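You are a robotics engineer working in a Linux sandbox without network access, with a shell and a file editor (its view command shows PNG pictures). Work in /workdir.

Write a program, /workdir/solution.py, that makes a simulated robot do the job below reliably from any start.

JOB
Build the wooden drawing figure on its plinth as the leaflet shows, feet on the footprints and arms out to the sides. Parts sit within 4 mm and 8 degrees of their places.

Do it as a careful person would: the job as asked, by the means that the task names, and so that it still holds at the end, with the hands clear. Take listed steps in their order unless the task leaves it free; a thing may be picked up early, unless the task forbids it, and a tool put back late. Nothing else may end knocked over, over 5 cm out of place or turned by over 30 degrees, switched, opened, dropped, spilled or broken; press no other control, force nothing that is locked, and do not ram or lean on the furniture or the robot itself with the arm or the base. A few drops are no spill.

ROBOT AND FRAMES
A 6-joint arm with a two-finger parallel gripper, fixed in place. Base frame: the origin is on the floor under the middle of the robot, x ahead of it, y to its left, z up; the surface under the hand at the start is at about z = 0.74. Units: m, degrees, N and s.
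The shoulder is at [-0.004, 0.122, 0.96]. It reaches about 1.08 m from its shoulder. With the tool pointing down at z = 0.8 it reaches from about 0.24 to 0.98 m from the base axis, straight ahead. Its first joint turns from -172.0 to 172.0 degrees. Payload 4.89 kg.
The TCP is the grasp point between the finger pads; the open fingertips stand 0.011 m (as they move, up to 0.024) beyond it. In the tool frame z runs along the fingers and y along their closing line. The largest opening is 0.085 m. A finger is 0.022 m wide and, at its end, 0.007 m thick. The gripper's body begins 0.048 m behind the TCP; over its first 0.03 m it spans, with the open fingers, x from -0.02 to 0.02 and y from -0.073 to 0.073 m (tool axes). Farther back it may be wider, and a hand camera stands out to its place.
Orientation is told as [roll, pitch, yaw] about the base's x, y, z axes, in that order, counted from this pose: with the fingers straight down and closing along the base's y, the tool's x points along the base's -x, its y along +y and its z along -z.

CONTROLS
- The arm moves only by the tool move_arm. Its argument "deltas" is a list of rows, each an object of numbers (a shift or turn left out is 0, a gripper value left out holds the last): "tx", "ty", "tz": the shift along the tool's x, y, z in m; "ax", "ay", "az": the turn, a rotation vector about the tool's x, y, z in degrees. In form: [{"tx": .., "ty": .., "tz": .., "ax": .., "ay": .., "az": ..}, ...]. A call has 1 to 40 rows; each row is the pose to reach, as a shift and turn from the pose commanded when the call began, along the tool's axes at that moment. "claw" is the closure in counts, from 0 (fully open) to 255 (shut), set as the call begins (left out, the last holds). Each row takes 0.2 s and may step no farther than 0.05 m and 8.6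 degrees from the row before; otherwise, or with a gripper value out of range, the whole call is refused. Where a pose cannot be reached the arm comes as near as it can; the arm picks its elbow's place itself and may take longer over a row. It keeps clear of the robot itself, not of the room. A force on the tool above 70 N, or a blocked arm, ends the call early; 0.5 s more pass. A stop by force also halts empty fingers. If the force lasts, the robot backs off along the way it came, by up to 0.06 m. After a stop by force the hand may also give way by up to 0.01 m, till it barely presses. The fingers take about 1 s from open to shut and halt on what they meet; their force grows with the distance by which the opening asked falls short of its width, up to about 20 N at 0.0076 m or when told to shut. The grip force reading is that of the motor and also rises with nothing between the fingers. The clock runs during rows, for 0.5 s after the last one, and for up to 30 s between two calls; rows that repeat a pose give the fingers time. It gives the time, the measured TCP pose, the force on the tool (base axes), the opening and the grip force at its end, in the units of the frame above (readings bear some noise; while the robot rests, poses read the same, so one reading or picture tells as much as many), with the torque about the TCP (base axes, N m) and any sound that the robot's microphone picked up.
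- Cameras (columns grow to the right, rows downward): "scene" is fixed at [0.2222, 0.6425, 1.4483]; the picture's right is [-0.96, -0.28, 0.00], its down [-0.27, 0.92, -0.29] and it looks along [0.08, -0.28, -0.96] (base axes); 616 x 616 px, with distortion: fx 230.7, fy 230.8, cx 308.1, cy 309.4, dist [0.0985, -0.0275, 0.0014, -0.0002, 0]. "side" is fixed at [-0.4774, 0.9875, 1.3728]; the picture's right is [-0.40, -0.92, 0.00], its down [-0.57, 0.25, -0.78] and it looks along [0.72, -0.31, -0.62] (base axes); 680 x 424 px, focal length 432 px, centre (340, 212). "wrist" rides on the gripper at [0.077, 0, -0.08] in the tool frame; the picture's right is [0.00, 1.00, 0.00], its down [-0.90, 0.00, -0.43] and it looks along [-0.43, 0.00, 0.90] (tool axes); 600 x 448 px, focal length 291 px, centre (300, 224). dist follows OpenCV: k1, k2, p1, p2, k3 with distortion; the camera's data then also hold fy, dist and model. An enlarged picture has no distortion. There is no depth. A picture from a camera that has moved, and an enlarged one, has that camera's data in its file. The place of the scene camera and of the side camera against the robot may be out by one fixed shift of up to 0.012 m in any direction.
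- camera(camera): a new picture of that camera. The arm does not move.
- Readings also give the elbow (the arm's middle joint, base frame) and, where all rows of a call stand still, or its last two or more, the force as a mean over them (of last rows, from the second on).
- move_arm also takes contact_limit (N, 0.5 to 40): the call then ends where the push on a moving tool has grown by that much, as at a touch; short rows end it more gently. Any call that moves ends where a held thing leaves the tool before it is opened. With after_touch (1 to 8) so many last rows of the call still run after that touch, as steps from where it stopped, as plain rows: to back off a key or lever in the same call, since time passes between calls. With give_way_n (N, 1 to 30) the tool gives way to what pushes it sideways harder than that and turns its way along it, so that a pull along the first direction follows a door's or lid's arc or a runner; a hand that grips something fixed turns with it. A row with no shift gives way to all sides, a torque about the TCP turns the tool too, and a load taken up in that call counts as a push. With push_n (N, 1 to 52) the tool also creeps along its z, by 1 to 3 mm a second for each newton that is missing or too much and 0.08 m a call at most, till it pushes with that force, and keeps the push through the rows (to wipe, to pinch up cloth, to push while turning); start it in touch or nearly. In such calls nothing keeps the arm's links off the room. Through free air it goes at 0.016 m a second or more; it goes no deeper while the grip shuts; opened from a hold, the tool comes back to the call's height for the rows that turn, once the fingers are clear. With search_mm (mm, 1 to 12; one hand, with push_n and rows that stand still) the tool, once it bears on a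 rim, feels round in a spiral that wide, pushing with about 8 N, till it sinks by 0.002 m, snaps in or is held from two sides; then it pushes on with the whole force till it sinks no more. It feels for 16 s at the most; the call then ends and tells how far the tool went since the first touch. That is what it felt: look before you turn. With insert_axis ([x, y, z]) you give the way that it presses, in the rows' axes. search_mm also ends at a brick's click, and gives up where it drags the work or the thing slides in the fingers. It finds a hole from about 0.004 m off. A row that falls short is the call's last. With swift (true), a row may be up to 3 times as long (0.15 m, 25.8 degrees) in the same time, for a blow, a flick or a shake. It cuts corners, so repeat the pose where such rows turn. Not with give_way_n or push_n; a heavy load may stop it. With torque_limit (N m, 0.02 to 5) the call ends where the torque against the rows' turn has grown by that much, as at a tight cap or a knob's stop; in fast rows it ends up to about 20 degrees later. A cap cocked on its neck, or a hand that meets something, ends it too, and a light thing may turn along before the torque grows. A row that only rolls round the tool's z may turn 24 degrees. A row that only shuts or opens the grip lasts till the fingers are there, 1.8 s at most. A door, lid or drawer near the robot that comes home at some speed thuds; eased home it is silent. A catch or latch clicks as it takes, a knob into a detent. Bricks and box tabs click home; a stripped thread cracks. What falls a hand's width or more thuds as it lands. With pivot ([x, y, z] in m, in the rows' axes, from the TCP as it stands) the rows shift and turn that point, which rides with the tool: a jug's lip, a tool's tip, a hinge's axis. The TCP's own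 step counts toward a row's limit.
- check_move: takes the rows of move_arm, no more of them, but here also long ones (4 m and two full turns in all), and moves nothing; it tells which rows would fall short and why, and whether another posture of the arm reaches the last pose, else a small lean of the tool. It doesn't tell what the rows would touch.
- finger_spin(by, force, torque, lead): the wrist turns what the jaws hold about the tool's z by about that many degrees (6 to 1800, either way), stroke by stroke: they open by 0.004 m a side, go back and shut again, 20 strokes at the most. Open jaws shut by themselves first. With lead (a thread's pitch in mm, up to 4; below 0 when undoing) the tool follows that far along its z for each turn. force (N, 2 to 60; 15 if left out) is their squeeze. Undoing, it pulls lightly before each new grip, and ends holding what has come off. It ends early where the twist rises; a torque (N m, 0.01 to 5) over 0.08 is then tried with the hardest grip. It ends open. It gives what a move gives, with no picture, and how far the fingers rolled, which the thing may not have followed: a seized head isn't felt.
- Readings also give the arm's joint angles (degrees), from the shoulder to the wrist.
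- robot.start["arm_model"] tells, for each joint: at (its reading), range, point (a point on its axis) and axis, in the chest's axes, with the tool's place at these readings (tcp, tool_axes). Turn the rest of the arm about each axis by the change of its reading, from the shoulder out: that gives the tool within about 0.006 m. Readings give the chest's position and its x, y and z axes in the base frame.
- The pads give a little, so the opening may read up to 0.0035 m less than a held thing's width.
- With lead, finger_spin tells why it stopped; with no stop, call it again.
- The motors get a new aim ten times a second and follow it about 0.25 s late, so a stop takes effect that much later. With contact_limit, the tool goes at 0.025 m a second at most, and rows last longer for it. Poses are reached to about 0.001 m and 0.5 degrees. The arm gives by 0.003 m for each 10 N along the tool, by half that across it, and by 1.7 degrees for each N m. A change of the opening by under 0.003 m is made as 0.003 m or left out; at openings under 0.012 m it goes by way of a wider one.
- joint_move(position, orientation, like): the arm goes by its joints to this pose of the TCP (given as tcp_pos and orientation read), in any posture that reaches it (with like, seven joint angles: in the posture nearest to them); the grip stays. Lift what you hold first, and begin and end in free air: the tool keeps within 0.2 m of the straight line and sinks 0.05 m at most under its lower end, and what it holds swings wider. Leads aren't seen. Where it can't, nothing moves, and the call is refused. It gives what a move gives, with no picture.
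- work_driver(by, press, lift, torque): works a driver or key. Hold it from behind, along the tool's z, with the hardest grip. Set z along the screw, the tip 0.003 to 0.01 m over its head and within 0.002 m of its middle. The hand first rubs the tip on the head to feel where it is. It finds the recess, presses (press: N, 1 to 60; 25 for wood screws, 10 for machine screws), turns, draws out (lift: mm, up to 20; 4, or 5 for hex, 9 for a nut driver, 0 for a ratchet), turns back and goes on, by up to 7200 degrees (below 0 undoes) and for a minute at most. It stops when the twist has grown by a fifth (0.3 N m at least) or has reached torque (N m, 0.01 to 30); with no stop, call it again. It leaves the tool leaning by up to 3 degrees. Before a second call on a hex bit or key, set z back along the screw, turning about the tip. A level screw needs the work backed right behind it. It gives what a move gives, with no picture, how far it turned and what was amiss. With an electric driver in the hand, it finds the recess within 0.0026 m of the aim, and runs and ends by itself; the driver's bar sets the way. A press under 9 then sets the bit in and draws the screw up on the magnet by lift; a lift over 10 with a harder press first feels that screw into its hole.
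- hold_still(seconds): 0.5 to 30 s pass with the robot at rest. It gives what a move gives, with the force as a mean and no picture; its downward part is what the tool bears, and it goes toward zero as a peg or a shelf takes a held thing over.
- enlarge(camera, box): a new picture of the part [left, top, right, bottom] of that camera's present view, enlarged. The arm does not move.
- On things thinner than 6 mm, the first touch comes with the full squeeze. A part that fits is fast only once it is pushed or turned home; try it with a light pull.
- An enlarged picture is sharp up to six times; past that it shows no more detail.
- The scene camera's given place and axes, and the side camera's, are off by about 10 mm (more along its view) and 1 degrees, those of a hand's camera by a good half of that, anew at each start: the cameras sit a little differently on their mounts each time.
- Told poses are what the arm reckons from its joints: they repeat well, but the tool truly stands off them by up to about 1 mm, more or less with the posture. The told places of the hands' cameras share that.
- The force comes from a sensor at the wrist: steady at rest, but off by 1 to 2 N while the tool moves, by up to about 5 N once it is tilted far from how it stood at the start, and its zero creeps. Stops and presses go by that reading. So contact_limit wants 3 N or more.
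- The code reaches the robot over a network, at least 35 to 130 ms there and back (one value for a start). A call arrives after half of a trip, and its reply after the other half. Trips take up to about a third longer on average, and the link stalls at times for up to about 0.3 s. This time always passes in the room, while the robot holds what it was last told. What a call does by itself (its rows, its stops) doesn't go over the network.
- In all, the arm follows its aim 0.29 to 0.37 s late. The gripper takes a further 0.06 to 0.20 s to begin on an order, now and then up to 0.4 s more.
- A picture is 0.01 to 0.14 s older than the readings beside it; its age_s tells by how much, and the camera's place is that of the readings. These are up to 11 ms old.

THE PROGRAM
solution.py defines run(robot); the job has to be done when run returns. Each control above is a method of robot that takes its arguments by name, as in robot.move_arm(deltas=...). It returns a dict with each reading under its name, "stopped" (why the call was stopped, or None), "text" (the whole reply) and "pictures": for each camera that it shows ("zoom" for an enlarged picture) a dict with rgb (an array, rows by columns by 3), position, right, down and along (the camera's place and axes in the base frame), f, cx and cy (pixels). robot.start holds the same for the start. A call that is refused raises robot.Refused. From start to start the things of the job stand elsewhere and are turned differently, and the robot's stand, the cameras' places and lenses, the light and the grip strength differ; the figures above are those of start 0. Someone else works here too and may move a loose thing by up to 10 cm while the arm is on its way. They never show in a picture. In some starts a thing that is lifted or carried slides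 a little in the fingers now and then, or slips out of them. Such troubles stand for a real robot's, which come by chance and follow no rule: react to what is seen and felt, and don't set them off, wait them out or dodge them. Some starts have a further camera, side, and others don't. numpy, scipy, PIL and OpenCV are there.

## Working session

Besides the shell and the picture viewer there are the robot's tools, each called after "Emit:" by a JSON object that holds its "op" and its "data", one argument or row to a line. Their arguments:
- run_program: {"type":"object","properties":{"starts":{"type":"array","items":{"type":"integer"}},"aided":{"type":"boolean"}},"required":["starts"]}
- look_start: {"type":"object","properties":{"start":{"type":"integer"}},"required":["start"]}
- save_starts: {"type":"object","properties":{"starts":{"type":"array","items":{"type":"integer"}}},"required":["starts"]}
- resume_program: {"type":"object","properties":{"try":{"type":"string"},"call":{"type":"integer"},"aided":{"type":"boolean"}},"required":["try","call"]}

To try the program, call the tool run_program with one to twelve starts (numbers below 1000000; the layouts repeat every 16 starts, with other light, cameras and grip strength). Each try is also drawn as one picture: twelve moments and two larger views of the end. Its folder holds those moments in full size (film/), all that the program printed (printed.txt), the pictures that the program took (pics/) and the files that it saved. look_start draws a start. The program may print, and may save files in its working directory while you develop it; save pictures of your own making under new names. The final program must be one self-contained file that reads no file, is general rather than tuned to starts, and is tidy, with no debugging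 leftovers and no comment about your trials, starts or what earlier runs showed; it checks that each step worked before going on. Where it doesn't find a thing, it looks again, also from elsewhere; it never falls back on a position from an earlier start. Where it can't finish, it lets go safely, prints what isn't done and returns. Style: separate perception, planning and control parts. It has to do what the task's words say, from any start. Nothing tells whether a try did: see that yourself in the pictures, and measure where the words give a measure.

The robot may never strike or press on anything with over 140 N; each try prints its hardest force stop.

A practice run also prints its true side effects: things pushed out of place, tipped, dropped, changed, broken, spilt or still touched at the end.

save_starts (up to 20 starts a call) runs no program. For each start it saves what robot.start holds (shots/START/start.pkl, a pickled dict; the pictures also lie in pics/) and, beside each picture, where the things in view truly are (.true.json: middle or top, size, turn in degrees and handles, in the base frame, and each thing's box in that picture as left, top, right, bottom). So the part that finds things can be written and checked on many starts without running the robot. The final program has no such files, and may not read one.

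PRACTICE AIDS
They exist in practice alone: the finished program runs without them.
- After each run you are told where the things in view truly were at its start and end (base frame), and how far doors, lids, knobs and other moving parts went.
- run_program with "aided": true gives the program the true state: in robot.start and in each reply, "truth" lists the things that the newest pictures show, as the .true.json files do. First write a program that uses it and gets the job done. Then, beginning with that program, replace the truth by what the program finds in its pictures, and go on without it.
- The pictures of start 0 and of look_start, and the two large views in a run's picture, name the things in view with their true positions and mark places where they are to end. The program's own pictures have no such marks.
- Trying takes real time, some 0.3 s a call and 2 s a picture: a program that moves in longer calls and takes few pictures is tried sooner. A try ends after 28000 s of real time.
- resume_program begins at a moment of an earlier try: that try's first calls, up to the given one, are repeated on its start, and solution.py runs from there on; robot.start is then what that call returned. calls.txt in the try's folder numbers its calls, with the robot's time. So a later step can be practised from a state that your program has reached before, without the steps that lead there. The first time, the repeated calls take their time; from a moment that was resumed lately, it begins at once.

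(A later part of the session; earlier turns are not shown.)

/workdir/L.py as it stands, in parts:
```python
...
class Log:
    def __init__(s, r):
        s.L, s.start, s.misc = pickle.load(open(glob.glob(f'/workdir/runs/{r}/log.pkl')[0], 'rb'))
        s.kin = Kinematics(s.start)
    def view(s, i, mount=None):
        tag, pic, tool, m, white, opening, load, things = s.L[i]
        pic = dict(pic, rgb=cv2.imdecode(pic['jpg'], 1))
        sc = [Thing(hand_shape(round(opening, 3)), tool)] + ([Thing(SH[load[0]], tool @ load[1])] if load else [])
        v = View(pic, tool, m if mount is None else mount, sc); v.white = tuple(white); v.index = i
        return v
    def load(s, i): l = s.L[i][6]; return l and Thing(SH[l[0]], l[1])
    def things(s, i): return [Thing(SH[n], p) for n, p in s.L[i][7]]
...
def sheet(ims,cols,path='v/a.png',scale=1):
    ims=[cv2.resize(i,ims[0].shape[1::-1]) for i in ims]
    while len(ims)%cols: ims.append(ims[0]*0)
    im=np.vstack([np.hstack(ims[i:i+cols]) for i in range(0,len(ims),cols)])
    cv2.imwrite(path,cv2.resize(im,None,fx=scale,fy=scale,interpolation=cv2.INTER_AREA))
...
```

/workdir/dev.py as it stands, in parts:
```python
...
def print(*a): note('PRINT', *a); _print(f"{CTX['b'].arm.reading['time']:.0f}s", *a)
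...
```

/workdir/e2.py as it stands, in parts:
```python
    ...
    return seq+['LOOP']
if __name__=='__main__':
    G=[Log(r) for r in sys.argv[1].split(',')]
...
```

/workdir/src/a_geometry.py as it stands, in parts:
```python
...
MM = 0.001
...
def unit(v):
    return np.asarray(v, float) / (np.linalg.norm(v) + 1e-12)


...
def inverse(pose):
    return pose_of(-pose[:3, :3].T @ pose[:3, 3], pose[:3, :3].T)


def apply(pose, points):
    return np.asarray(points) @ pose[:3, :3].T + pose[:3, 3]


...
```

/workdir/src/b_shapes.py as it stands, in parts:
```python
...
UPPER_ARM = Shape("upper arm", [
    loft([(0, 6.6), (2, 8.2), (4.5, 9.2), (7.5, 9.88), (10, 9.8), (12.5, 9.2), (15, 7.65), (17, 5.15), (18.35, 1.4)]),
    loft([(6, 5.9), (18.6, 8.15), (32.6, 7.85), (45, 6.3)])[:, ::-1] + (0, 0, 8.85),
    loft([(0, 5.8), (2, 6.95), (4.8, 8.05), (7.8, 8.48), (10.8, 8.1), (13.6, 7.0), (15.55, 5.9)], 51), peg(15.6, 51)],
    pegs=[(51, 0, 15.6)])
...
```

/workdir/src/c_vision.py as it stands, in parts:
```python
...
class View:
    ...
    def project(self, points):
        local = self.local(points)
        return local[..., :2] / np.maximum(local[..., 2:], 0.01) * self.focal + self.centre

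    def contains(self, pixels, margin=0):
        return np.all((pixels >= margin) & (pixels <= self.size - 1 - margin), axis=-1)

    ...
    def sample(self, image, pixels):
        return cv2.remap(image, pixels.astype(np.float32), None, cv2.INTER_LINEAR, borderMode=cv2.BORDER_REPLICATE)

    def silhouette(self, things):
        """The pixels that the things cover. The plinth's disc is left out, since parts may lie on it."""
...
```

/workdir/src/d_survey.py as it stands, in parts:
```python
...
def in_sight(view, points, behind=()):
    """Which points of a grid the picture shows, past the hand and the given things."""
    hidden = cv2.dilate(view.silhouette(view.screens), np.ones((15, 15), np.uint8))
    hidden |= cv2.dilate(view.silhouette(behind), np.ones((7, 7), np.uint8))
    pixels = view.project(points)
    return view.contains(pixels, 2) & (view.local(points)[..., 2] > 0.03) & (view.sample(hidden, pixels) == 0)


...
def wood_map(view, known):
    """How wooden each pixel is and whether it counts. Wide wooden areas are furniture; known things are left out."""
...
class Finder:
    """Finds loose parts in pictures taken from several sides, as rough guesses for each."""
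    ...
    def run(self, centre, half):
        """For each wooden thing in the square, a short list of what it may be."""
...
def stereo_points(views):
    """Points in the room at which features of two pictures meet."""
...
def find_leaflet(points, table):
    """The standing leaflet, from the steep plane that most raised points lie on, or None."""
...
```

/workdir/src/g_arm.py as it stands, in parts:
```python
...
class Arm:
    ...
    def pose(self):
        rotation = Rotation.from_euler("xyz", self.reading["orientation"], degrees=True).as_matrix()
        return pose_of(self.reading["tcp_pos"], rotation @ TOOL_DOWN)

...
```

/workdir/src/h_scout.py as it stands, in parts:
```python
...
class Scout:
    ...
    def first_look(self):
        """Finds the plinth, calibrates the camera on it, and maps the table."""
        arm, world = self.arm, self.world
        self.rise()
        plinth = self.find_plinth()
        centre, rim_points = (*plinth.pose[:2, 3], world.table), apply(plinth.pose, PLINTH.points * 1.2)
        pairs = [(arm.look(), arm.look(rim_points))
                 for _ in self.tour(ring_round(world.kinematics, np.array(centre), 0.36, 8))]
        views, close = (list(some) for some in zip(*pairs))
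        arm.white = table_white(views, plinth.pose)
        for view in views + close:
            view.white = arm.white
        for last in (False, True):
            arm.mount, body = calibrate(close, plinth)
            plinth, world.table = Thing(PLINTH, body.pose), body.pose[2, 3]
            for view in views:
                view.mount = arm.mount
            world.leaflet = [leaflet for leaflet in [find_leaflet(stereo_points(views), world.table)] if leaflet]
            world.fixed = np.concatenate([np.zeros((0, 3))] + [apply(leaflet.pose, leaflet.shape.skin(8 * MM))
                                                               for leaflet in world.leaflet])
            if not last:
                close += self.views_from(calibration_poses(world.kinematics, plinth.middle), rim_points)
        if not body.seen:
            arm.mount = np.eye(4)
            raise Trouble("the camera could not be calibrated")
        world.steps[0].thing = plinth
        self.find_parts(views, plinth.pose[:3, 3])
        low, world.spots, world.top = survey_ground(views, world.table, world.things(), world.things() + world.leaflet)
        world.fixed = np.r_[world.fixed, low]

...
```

```bash
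cd /workdir && cat > q.py <<'E'
from L import *
g=Log('040_start160')
P=np.array([.497,.592,.753])
ims=[]
for i in list(range(2,18))+list(range(99,107)):
    v=g.view(i)
    px=v.project(P)
    if v.rgb.shape[1]!=600: continue
    print(i,g.L[i][0],px,v.contains(px),v.focal)
    if v.contains(px) and v.focal<300:
        im=v.rgb[:,:,::-1].copy(); cv2.circle(im,tuple(px.astype(int).tolist()),35,(0,0,255),1); cv2.putText(im,str(i),(5,25),0,.7,(255,0,255),2)
        w=wood_map(v,[])[...,0]; w=cv2.cvtColor((w*255).astype(np.uint8),cv2.COLOR_GRAY2BGR); cv2.circle(w,tuple(px.astype(int).tolist()),35,(0,0,255),1)
        ims+=[im,w]
sheet(ims[:16],4,scale=.75)
E
python3 q.py
```

```text
2 first_look/advance/build [483.94 290.69] True 291.0
3 first_look/advance/build [962.02 606.53] False 1106.2
4 first_look/advance/build [372.62 324.68] True 291.0
5 first_look/advance/build [432.49 781.09] False 1245.3
6 first_look/advance/build [224.8  361.96] True 291.0
7 first_look/advance/build [-11.04 806.73] False 1203.1
8 first_look/advance/build [134.22 283.2 ] True 291.0
9 first_look/advance/build [-507.25  499.63] False 1409.7
10 first_look/advance/build [ 50.95 142.3 ] True 291.0
11 first_look/advance/build [-728.36 -106.69] False 1204.8
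12 first_look/advance/build [150.71  -6.48] False 291.0
13 first_look/advance/build [-424.93 -900.82] False 1408.2
14 first_look/advance/build [407.86 -71.97] False 291.0
15 first_look/advance/build [ 746.79 -988.07] False 1202.8
16 first_look/advance/build [516.79  14.39] True 291.0
17 first_look/advance/build [1317.58 -315.33] False 1089.7
99 search/review/advance [305.47 148.06] True 291.0
100 search/review/advance [353.77 187.51] True 291.0
101 search/review/advance [324.9  224.02] True 291.0
102 search/review/advance [294.85 200.79] True 291.0
103 search/review/advance [296.33 247.72] True 291.0
104 search/review/advance [279.64 241.2 ] True 291.0
105 search/review/advance [252.08 195.64] True 291.0
106 views_from/views_round/take [-1809.1  1842.4] False 1575.9
```

View /workdir/v/a.png

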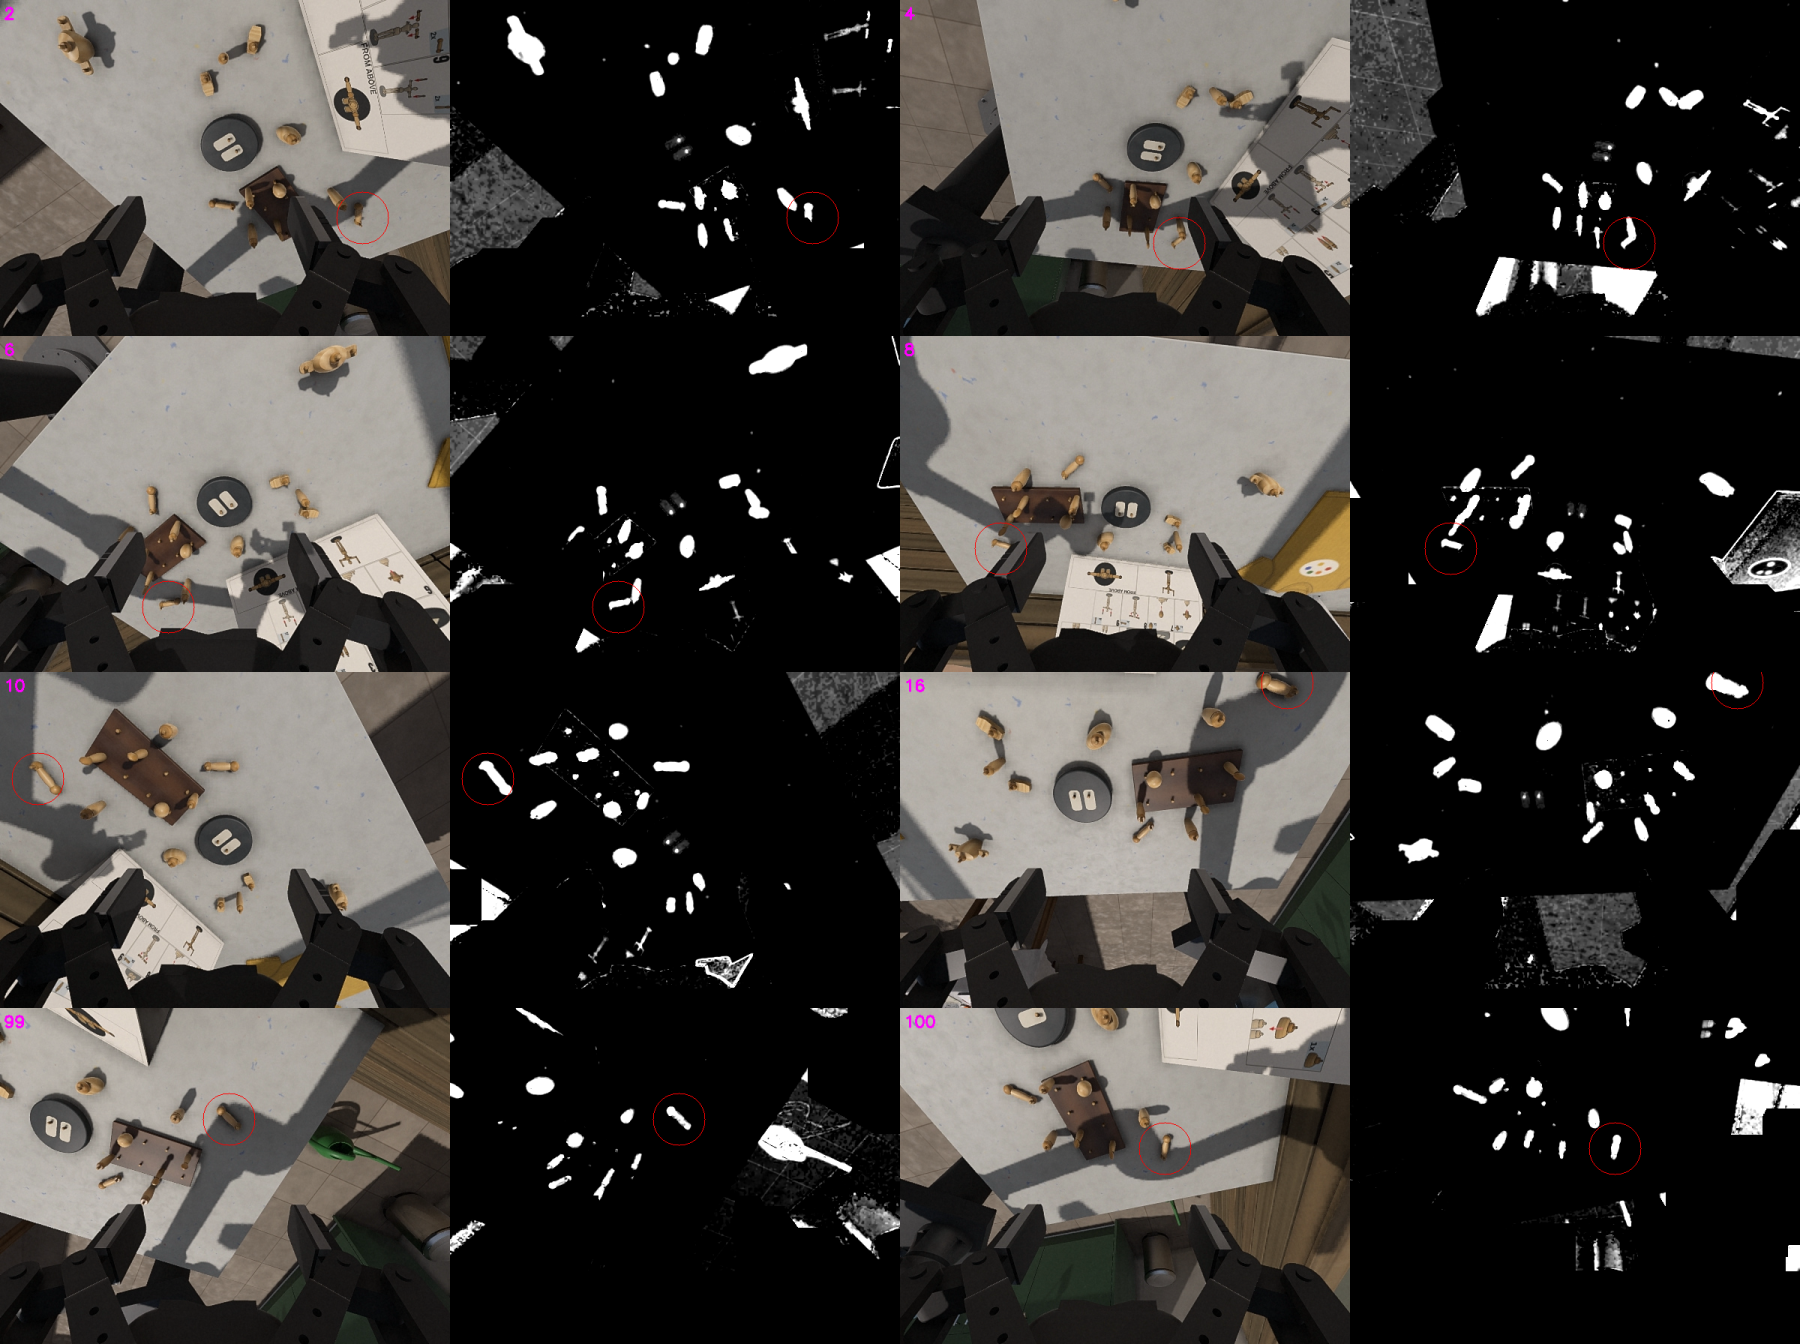

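```bash
cd /workdir && cat > q.py <<'E'
from L import *
g=Log('040_start160')
print(g.misc.keys())
P=np.array([.497,.592,.753])
views=[g.view(i) for i in range(2,18,2)]
m=g.L[99][3]
for v in views: v.mount=m; v.white=g.view(99).white
table=g.misc['table']
pts=stereo_points(views)
lf=find_leaflet(pts,table)
print(lf.points)
ims=[]
for v in views+[g.view(i) for i in range(99,106)]:
    im=v.rgb[:,:,::-1].copy(); s=v.silhouette([lf])>0; im[s]=im[s]*.6+(0,0,100)
    px=v.project(P); cv2.circle(im,tuple(px.astype(int).tolist()),35,(0,255,255),1); cv2.putText(im,str(v.index),(5,25),0,.7,(255,0,255),2)
    ims.append(im)
sheet(ims[:16],4,scale=.7)
F=Finder([g.view(i) for i in range(99,106)],table,[lf],[UPPER_ARM])
for s in F.run(P,.1): print([ (t.shape.name,t.middle) for t in s[:2]])
E
python3 q.py; grep -n "ident\|found\|=====" runs/040_start160/notes.txt | head -50
```

```text
dict_keys(['fixed', 'spots', 'top', 'table'])
[[0.06 1.13 0.74]
 [0.06 1.12 0.74]
 [0.19 1.23 1.03]
 [0.19 1.23 1.04]
 [0.51 0.58 0.74]
 [0.51 0.58 0.74]
 [0.64 0.69 1.03]
 [0.64 0.69 1.04]]
[('upper arm', array([0.42, 0.66, 0.77])), ('upper arm', array([0.42, 0.66, 0.77]))]
[('upper arm', array([0.49, 0.59, 0.75])), ('upper arm', array([0.5 , 0.59, 0.75]))]
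3:[97|60] ident [34, 42, 51] [0.25 0.76] pelvis:0.63 head~:0.24 foot:0.20
4:[97|60] ident [23, 35, 43] [-0.16  0.84] chest:0.51 pelvis:0.20
5:[97|60] ident [36, 44, 52] [0.26 0.63] head:0.56 foot~:0.20 pelvis:0.08
6:[97|60] ident [24, 37, 45] [0.06 0.82] foot:0.64 head~:0.21 shin~:0.17
7:[97|60] ident [32, 39, 53] [0.13 0.91] foot:0.82 head~:0.19 shin~:0.05
8:[97|60] ident [25, 38, 57] [0.4  0.64] thigh:0.67 shin:0.21 forearm:0.20
9:[97|60] ident [33, 46, 58] [0.24 0.49] thigh:0.72 shin:0.24 foot~:0.19
10:[97|60] ident [26, 47, 54] [0.15 0.55] upper arm:0.64 forearm~:0.28 shin~:0.23
11:[97|60] ident [27, 40, 50] [0.08 0.87] shin:0.58 forearm:0.26 foot~:0.15
12:[97|60] ident [28, 48, 55] [0.2  0.61] shin:0.69 forearm:0.33 foot~:0.17
13:[97|60] ident [29, 41, 56] [0.37 0.54] forearm:0.53 shin:0.20
14:[97|60] ident [30, 49, 59] [0.29 0.53] forearm:0.59 shin:0.22 foot~:0.10
15:[97|60] found ['pelvis', 'chest', 'head', 'foot', 'foot', 'thigh', 'thigh', 'upper arm', 'shin', 'shin', 'forearm', 'forearm']
16:[122|61] found []
19:[161|70] found []
21:[189|77] found []
43:[214|81] found []
45:[250|89] ident [87, 88] [0.73 0.48] upper arm~:0.13
46:[250|89] found []
48:[274|96] found []
50:[288|99] found []
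52:[314|106] found []
53:[314|106] ===== right foot [0.06 0.82 0.75] cost 0.43 lean 0 -> 0 w 0.042100000000000005 to [0.12 0.73 0.76]
62:[364|114] ===== left foot [0.13 0.91 0.75] cost 1.51 lean 0 -> 0 w 0.042100000000000005 to [0.15 0.71 0.76]
71:[404|123] ===== right shin [0.08 0.87 0.77] cost 0.00 lean 0 -> 0 w 0.0183 to [0.12 0.73 0.78]
80:[447|132] ===== left shin [0.2  0.61 0.78] cost 0.01 lean 0 -> 0 w 0.0183 to [0.15 0.71 0.78]
90:[497|141] ===== right thigh [0.24 0.49 0.78] cost 0.00 lean 0 -> 0 w 0.024 to [0.12 0.73 0.84]
99:[541|150] ===== left thigh [0.4  0.64 0.78] cost 0.03 lean 0 -> 0 w 0.024 to [0.15 0.71 0.84]
109:[593|159] ===== pelvis [0.25 0.76 0.76] cost 0.15 lean 0 -> 0 w 0.032600000000000004 to [0.14 0.72 0.91]
119:[635|168] ===== chest [-0.16  0.84  0.77] cost 0.01 lean 0 -> 0 w 0.0332 to [0.14 0.72 0.95]
128:[682|177] ===== head [0.26 0.63 0.77] cost 0.05 lean 0 -> 0 w 0.0293 to [0.14 0.72 1.02]
138:[731|186] ===== right upper arm [0.15 0.55 0.75] cost 0.89 lean 0 -> 0 w 0.016100000000000003 to [0.11 0.74 0.99]
149:[798|194] ===== right upper arm [-0.04  0.67  0.75] cost 0.41 lean 0 -> 0 w 0.016100000000000003 to [0.11 0.74 0.99]
171:[909|218] found []
173:[948|229] ident [226, 227, 228] [-0.05  1.14] upper arm~:0.06
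174:[948|229] found []
176:[982|239] ident [236, 237, 238] [-0.08  1.13] upper arm~:0.06
177:[982|239] found []
199:[1000|243] found []
201:[1014|246] found []
203:[1050|254] ident [252, 253] [0.74 0.5 ] upper arm~:0.07
204:[1050|254] found []
206:[1072|261] found []
217:[1143|280] ident [277, 278, 279] [-0.33  1.03] upper arm~:0.08
218:[1143|280] found []
220:[1168|287] found []
222:[1208|295] found []
224:[1238|304] ident [301, 302, 303] [0.73 0.48] upper arm~:0.11
225:[1238|304] found []
247:[1257|308] found []
```

View /workdir/v/a.png

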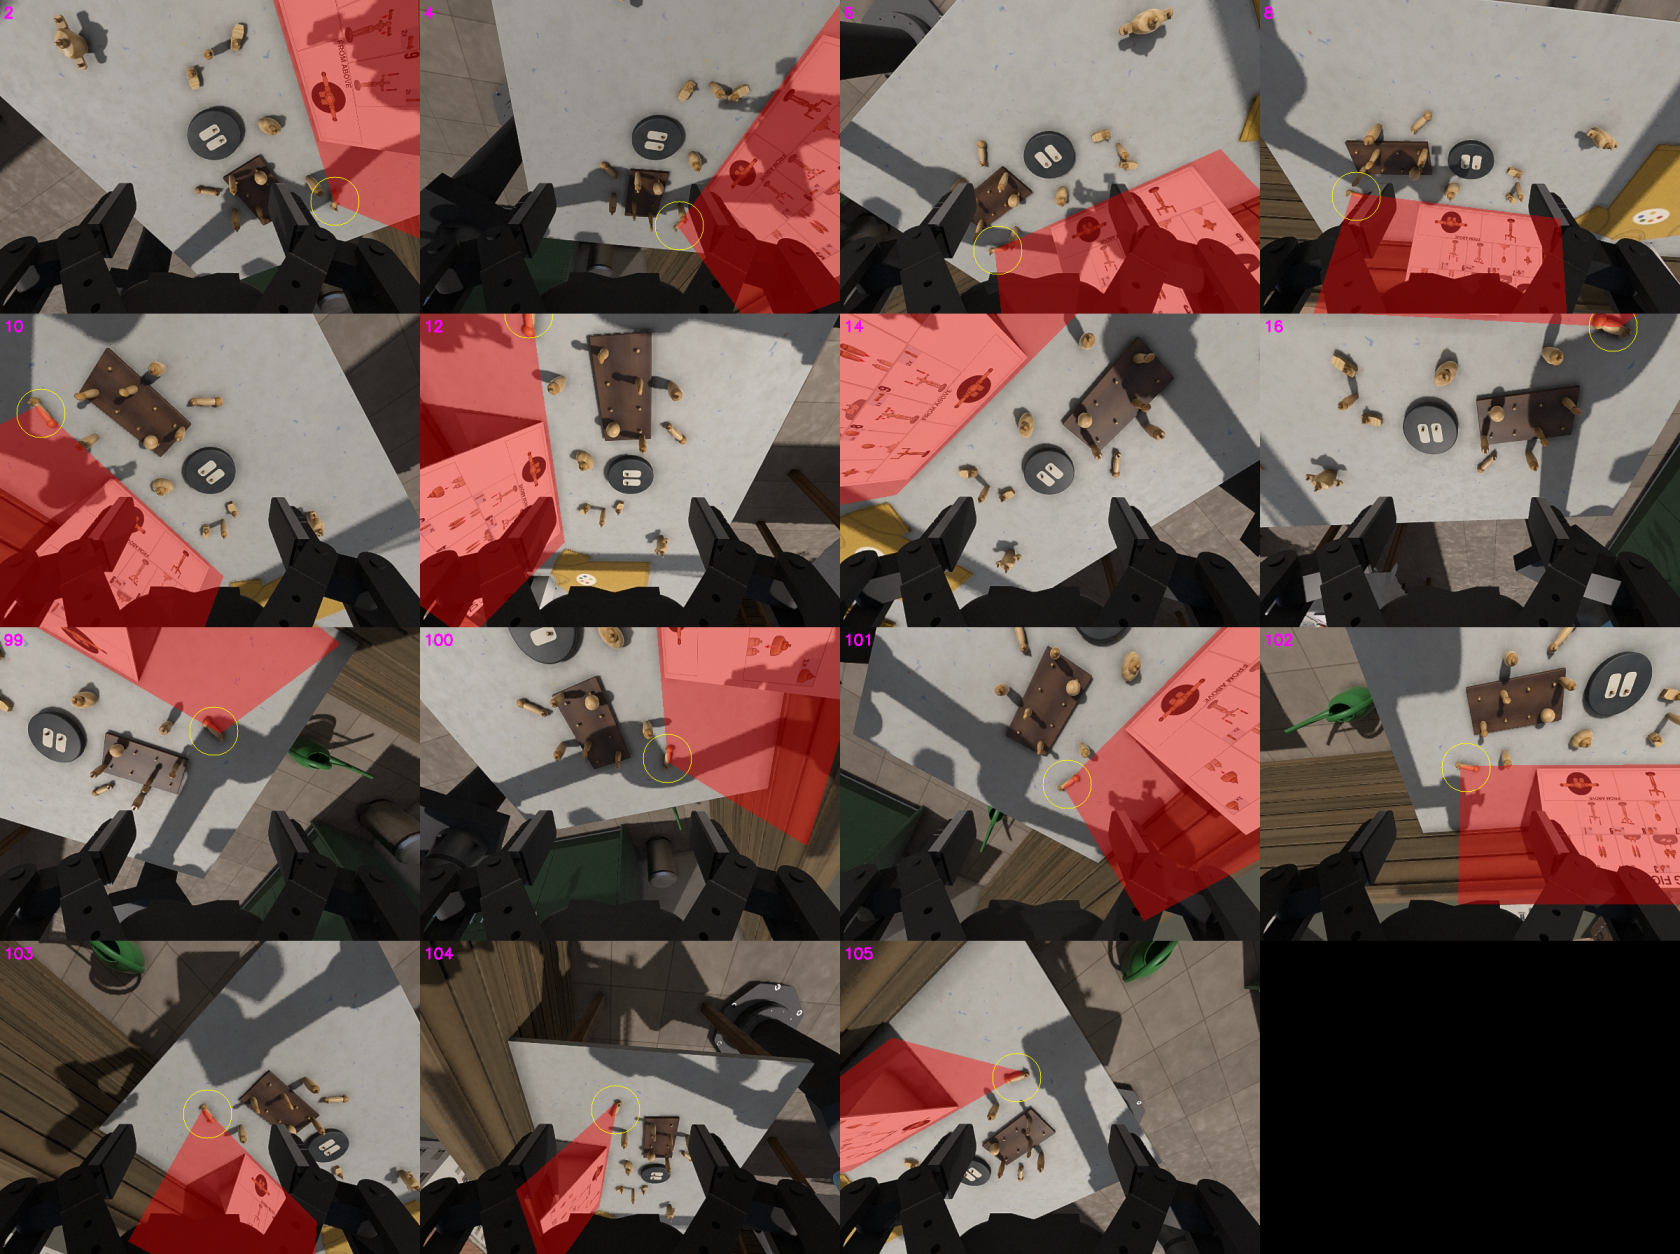

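```bash
cd /workdir && ls runs | tr '\n' ' ' | head -c 3000; echo; cat > e16.py <<'E'
from L import *
import os
out={}
for r in sorted(os.listdir('runs')):
    if r<'024' or not os.path.exists(f'runs/{r}/log.pkl'): continue
    try:
        g=Log(r)
        idx=[i for i,l in enumerate(g.L) if l[0].startswith('first_look') and l[1]['f']<300]
        if len(idx)<4: continue
        later=next(i for i,l in enumerate(g.L) if l[0].startswith('find_parts'))
        views=[g.view(i,g.L[later][3]) for i in idx]
        out[r]=(stereo_points(views),g.misc['table'],g.things(later)[0].pose)
    except Exception as e: print(r,repr(e))
pickle.dump(out,open('leafpts.pkl','wb'))
print(len(out))
E
time python3 e16.py; cat shots/0/pics/*scene*.true.json 2>/dev/null | head -c 1500; ls shots | head
```

```text
002_start6 003_start6 004_start6 005_start7 006_start7 007_start7 008_start7 009_start7 010_start7 011_start7 011_start8 012_start7 013_start16 013_start21 013_start22 013_start26 013_start28 013_start31 014_start6 014_start7 015_start7 016_start33 016_start34 016_start44 016_start47 017_start100 017_start101 017_start102 017_start103 017_start96 017_start97 017_start98 017_start99 018_start97 018_start98 019_start100 019_start96 019_start97 019_start99 020_start96 021_start112 021_start118 021_start122 021_start124 022_start113 022_start115 022_start116 022_start140 023_start114 023_start117 023_start119 023_start120 023_start121 024_start120 025_start120 026_start123 026_start125 026_start126 026_start127 026_start134 027_start128 027_start129 027_start130 027_start131 027_start138 028_start138 029_start138 030_start138 031_start132 031_start133 031_start150 031_start154 031_start156 032_start154 033_start154 034_start135 034_start136 034_start166 034_start170 034_start172 035_start137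 035_start139 035_start141 035_start142 035_start143 036_start7 037_start144 037_start145 037_start146 037_start147 037_start148 038_start149 038_start151 038_start152 038_start153 038_start155 039_start157 039_start158 039_start159 039_start182 039_start188 040_start160 040_start161 040_start162 040_start163 040_start186 
46
{"time_s": 0.0, "things": [{"name": "wooden foot", "centre": [0.062, 0.823, 0.757], "size": [0.021, 0.042, 0.034], "yaw": 27.0, "tilt": 0, "foot_top_z": [0.74, 0.773], "box": [345, 461, 357, 484]}, {"name": "wooden foot", "centre": [0.13, 0.91, 0.757], "size": [0.021, 0.042, 0.034], "yaw": -178.0, "tilt": 0, "foot_top_z": [0.74, 0.773], "box": [310, 492, 320, 518]}, {"name": "wooden shin", "centre": [0.084, 0.873, 0.775], "size": [0.018, 0.018, 0.07], "yaw": -123.0, "tilt": 0, "foot_top_z": [0.74, 0.81], "box": [335, 488, 344, 509]}, {"name": "wooden shin", "centre": [0.199, 0.608, 0.787], "size": [0.018, 0.018, 0.07], "yaw": -76.0, "tilt": 0, "foot_top_z": [0.752, 0.822], "box": [320, 365, 326, 373]}, {"name": "wooden thigh", "centre": [0.4, 0.642, 0.779], "size": [0.024, 0.024, 0.078], "yaw": -162.0, "tilt": 0, "foot_top_z": [0.74, 0.818], "box": [245, 356, 257, 364]}, {"name": "wooden thigh", "centre": [0.24, 0.49, 0.779], "size": [0.024, 0.024, 0.078], "yaw": 38.0, "tilt": 0, "foot_top_z": [0.74, 0.818], "box": [316, 320, 324, 331]}, {"name": "wooden pelvis", "centre": [0.248, 0.759, 0.767], "size": [0.054, 0.032, 0.054], "yaw": 171.0, "tilt": 0, "foot_top_z": [0.74, 0.794], "box": [280, 412, 299, 429]}, {"name": "wooden chest", "centre": [-0.161, 0.838, 0.779], "size": [0.088, 0.033, 0.078], "yaw": -64.0, "tilt": 0, "foot_top_z": [0.74, 0.817], "box": [436, 498, 463, 550]}, {"name": "wooden head", "centre": [0.264, 0.634, 0.772], "size": [0.03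, 0.03, 0.04], "yaw": -129.00
1
10
11
12
13
14
15
2
3
real	0m22.031s
user	0m30.673s
sys	0m2.264s
```

```bash
cd /workdir && python3 - <<'E'
import json,glob
for f in sorted(glob.glob('shots/0/pics/*.true.json')):
    for t in json.load(open(f))['things']:
        if not t['name'].startswith('wooden'): print(f[-20:],t)
E
cat > q.py <<'E'
from L import *
D=pickle.load(open('leafpts.pkl','rb'))
for r,(points,table,P) in D.items():
    points, random, best = points[points[:, 2] > table + 0.025], np.random.default_rng(0), []
    for corners in random.choice(points, (400, 3)) if len(points) > 30 else ():
        normal = unit(np.cross(corners[1] - corners[0], corners[2] - corners[0]))
        on_it = points[np.abs((points - corners[0]) @ normal) < 5 * MM]
        if len(on_it) > len(best) and 0.05 < abs(normal[2]) < 0.85:
            best = on_it
    n0=len(best)
    best = best[cKDTree(best).query(best, 4)[0][:, -1] < 0.04]
    l=apply(inverse(P),best)
    lf=find_leaflet(D[r][0],table)
    q=apply(inverse(P),lf.points)
    print(r,int(r.split('start')[1])%16,n0,len(best),np.percentile(l[:,0],(0,.5,2,5,95,98,99.5,100)),'z',l[:,2].max().round(2),'|',q[[0,4]][:,:2].ravel())
E
python3 q.py
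```

```text
/000_scene.true.json {'name': 'peg board', 'centre': [0.294, 0.57, 0.751], 'size': [0.21, 0.11, 0.022], 'yaw': -40.0, 'tilt': 0, 'foot_top_z': [0.74, 0.762], 'box': [261, 310, 330, 390]}
s/000_side.true.json {'name': 'peg board', 'centre': [0.294, 0.57, 0.751], 'size': [0.21, 0.11, 0.022], 'yaw': -40.0, 'tilt': 0, 'foot_top_z': [0.74, 0.762], 'box': [341, 164, 404, 222]}
/000_wrist.true.json {'name': 'peg board', 'centre': [0.294, 0.57, 0.751], 'size': [0.21, 0.11, 0.022], 'yaw': -40.0, 'tilt': 0, 'foot_top_z': [0.74, 0.762], 'box': [407, 0, 600, 155]}
026_start123 11 789 785 [-0.16 -0.14 -0.12 -0.09  0.16  0.19  0.21  0.21] z 0.23 | [-0.22  0.17  0.29  0.17]
026_start125 13 405 401 [-0.14 -0.13 -0.09 -0.07  0.16  0.17  0.18  0.18] z 0.18 | [-0.25  0.23  0.29  0.2 ]
026_start126 14 366 366 [-0.1  -0.08 -0.06 -0.05  0.2   0.22  0.24  0.24] z 0.21 | [-0.2   0.24  0.34  0.2 ]
026_start127 15 653 650 [-0.2  -0.19 -0.17 -0.15  0.12  0.15  0.18  0.18] z 0.21 | [-0.25  0.19  0.24  0.18]
026_start134 6 415 414 [-0.12 -0.12 -0.1  -0.06  0.17  0.18  0.19  0.2 ] z 0.18 | [-0.24  0.22  0.31  0.21]
027_start128 0 325 324 [-0.16 -0.15 -0.15 -0.07  0.07  0.08  0.09  0.09] z 0.18 | [-0.34  0.24  0.27  0.19]
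027_start129 1 398 396 [-0.09 -0.08 -0.08 -0.07  0.14  0.17  0.18  0.18] z 0.21 | [-0.25  0.2   0.35  0.22]
027_start130 2 471 469 [-0.11 -0.1  -0.09 -0.04  0.18  0.21  0.28  0.28] z 0.19 | [-0.16  0.23  0.33  0.19]
027_start131 3 359 356 [-0.1  -0.1  -0.08 -0.07  0.18  0.21  0.22  0.23] z 0.21 | [-0.21  0.21  0.33  0.2 ]
027_start138 10 373 370 [-0.16 -0.15 -0.12 -0.09  0.12  0.14  0.15  0.16] z 0.2 | [-0.28  0.2   0.28  0.2 ]
031_start132 4 547 544 [-0.15 -0.14 -0.11 -0.07  0.15  0.17  0.2   0.2 ] z 0.2 | [-0.23  0.24  0.29  0.23]
031_start133 5 674 673 [-0.09 -0.08 -0.06 -0.04  0.2   0.22  0.23  0.24] z 0.22 | [-0.19  0.19  0.35  0.22]
031_start150 6 444 437 [-0.13 -0.12 -0.08 -0.06  0.17  0.18  0.18  0.19] z 0.21 | [-0.25  0.21  0.31  0.21]
031_start154 10 351 349 [-0.16 -0.15 -0.14 -0.09  0.13  0.14  0.14  0.15] z 0.21 | [-0.29  0.2   0.28  0.2 ]
031_start156 12 289 287 [-0.07 -0.07 -0.06 -0.02  0.22  0.22  0.23  0.24] z 0.2 | [-0.2   0.24  0.36  0.21]
034_start135 7 397 395 [-0.11 -0.11 -0.1  -0.06  0.18  0.18  0.21  0.23] z 0.21 | [-0.22  0.19  0.32  0.19]
034_start136 8 415 412 [-0.08 -0.07 -0.05 -0.04  0.2   0.21  0.22  0.24] z 0.21 | [-0.21  0.19  0.36  0.19]
034_start166 6 553 551 [-0.17 -0.15 -0.09 -0.06  0.17  0.19  0.19  0.21] z 0.2 | [-0.24  0.21  0.28  0.21]
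034_start170 10 425 423 [-0.19 -0.16 -0.15 -0.09  0.14  0.16  0.22  0.22] z 0.19 | [-0.21  0.2   0.27  0.2 ]
034_start172 12 275 274 [-0.07 -0.07 -0.06 -0.01  0.21  0.24  0.24  0.24] z 0.18 | [-0.19  0.24  0.36  0.2 ]
035_start137 9 471 470 [-0.21 -0.21 -0.19 -0.15  0.1   0.11  0.12  0.13] z 0.23 | [-0.31  0.16  0.23  0.17]
035_start139 11 266 263 [-0.13 -0.12 -0.11 -0.09  0.14  0.15  0.17  0.17] z 0.21 | [-0.26  0.17  0.3   0.17]
035_start141 13 243 240 [-0.09 -0.08 -0.07 -0.07  0.15  0.17  0.17  0.18] z 0.18 | [-0.26  0.23  0.35  0.19]
035_start142 14 442 440 [-0.09 -0.08 -0.08 -0.05  0.2   0.2   0.23  0.24] z 0.21 | [-0.2   0.25  0.34  0.2 ]
035_start143 15 349 343 [-0.16 -0.14 -0.12 -0.1   0.14  0.15  0.16  0.16] z 0.21 | [-0.27  0.19  0.29  0.18]
036_start7 7 494 492 [-0.1  -0.1  -0.07 -0.05  0.18  0.2   0.23  0.25] z 0.24 | [-0.2   0.19  0.33  0.19]
037_start144 0 272 268 [-0.18 -0.17 -0.16 -0.07  0.07  0.09  0.09  0.09] z 0.21 | [-0.34  0.24  0.26  0.19]
037_start145 1 307 307 [-0.14 -0.13 -0.12 -0.09  0.15  0.16  0.18  0.18] z 0.21 | [-0.25  0.21  0.31  0.22]
037_start146 2 438 436 [-0.16 -0.15 -0.1  -0.04  0.19  0.21  0.21  0.23] z 0.18 | [-0.22  0.23  0.27  0.19]
037_start147 3 250 249 [-0.07 -0.07 -0.07 -0.06  0.2   0.22  0.22  0.24] z 0.18 | [-0.21  0.21  0.36  0.2 ]
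037_start148 4 320 318 [-0.12 -0.12 -0.09 -0.07  0.15  0.17  0.2   0.2 ] z 0.19 | [-0.23  0.23  0.31  0.23]
038_start149 5 288 288 [-0.09 -0.09 -0.06 -0.04  0.2   0.22  0.24  0.24] z 0.21 | [-0.19  0.19  0.35  0.22]
038_start151 7 201 198 [-0.07 -0.07 -0.07 -0.06  0.17  0.18  0.19  0.2 ] z 0.19 | [-0.24  0.19  0.36  0.19]
038_start152 8 527 524 [-0.05 -0.05 -0.04 -0.03  0.21  0.23  0.24  0.26] z 0.23 | [-0.19  0.19  0.38  0.19]
038_start153 9 551 546 [-0.22 -0.21 -0.2  -0.16  0.08  0.12  0.13  0.13] z 0.21 | [-0.3   0.16  0.22  0.17]
038_start155 11 954 953 [-0.16 -0.13 -0.12 -0.09  0.15  0.18  0.2   0.21] z 0.25 | [-0.23  0.17  0.3   0.17]
039_start157 13 504 503 [-0.19 -0.16 -0.13 -0.09  0.15  0.17  0.18  0.18] z 0.21 | [-0.25  0.23  0.26  0.2 ]
039_start158 14 168 166 [-0.06 -0.05 -0.05 -0.05  0.19  0.24  0.26  0.26] z 0.21 | [-0.17  0.24  0.37  0.2 ]
039_start159 15 657 653 [-0.18 -0.18 -0.16 -0.12  0.13  0.16  0.18  0.19] z 0.25 | [-0.26  0.19  0.25  0.18]
039_start182 6 382 381 [-0.12 -0.1  -0.08 -0.05  0.17  0.18  0.19  0.19] z 0.2 | [-0.24  0.21  0.33  0.21]
039_start188 12 234 232 [-0.07 -0.06 -0.06 -0.03  0.22  0.22  0.23  0.24] z 0.2 | [-0.2   0.24  0.36  0.21]
040_start160 0 127 124 [-0.06 -0.06 -0.06 -0.05  0.07  0.09  0.09  0.09] z 0.21 | [-0.34  0.24  0.36  0.18]
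040_start161 1 322 319 [-0.12 -0.1  -0.08 -0.07  0.16  0.17  0.18  0.18] z 0.21 | [-0.25  0.21  0.34  0.22]
040_start162 2 455 452 [-0.1  -0.1  -0.06 -0.04  0.17  0.19  0.2   0.21] z 0.2 | [-0.23  0.24  0.33  0.19]
040_start163 3 474 471 [-0.1  -0.1  -0.09 -0.06  0.18  0.19  0.21  0.23] z 0.22 | [-0.22  0.21  0.33  0.2 ]
040_start186 10 363 361 [-0.15 -0.14 -0.11 -0.09  0.14  0.15  0.16  0.16] z 0.21 | [-0.27  0.2   0.29  0.2 ]
```

```bash
cd /workdir && cat > q.py <<'E'
from L import *
D=pickle.load(open('leafpts.pkl','rb'))
def first(r):
    g=Log(r)
    idx=[i for i,l in enumerate(g.L) if l[0].startswith('first_look') and l[1]['f']<300]
    later=next(i for i,l in enumerate(g.L) if l[0].startswith('find_parts'))
    views=[g.view(i,g.L[later][3]) for i in idx]
    for v in views: v.white=tuple(g.L[later][4])
    return views
if __name__=='__main__':
  ims=[]
  for r in sys.argv[1:]:
    views=first(r); lf=find_leaflet(D[r][0],D[r][1])
    x,y=np.meshgrid(np.arange(-.4,.4,.002),np.arange(.38,-.02,-.002))
    grid=apply(lf.pose,np.dstack([x,y,0*x]))
    row=[]
    for v in views:
        im=v.sample(v.rgb,v.project(grid))[:,:,::-1]*in_sight(v,grid)[...,None]
        im=np.ascontiguousarray(im); cv2.putText(im,f'{r[-3:]} {v.index} {unit(v.pose[:3,3]-apply(lf.pose,(0,.1,0)))@lf.pose[:3,2]:.2f}',(5,15),0,.5,(255,0,255),1)
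        row.append(im)
    ims+=(row+[row[0]*0]*8)[:8]
  sheet(ims,4)
E
python3 q.py 040_start160 038_start151 039_start158
```

```text
(no output)
```

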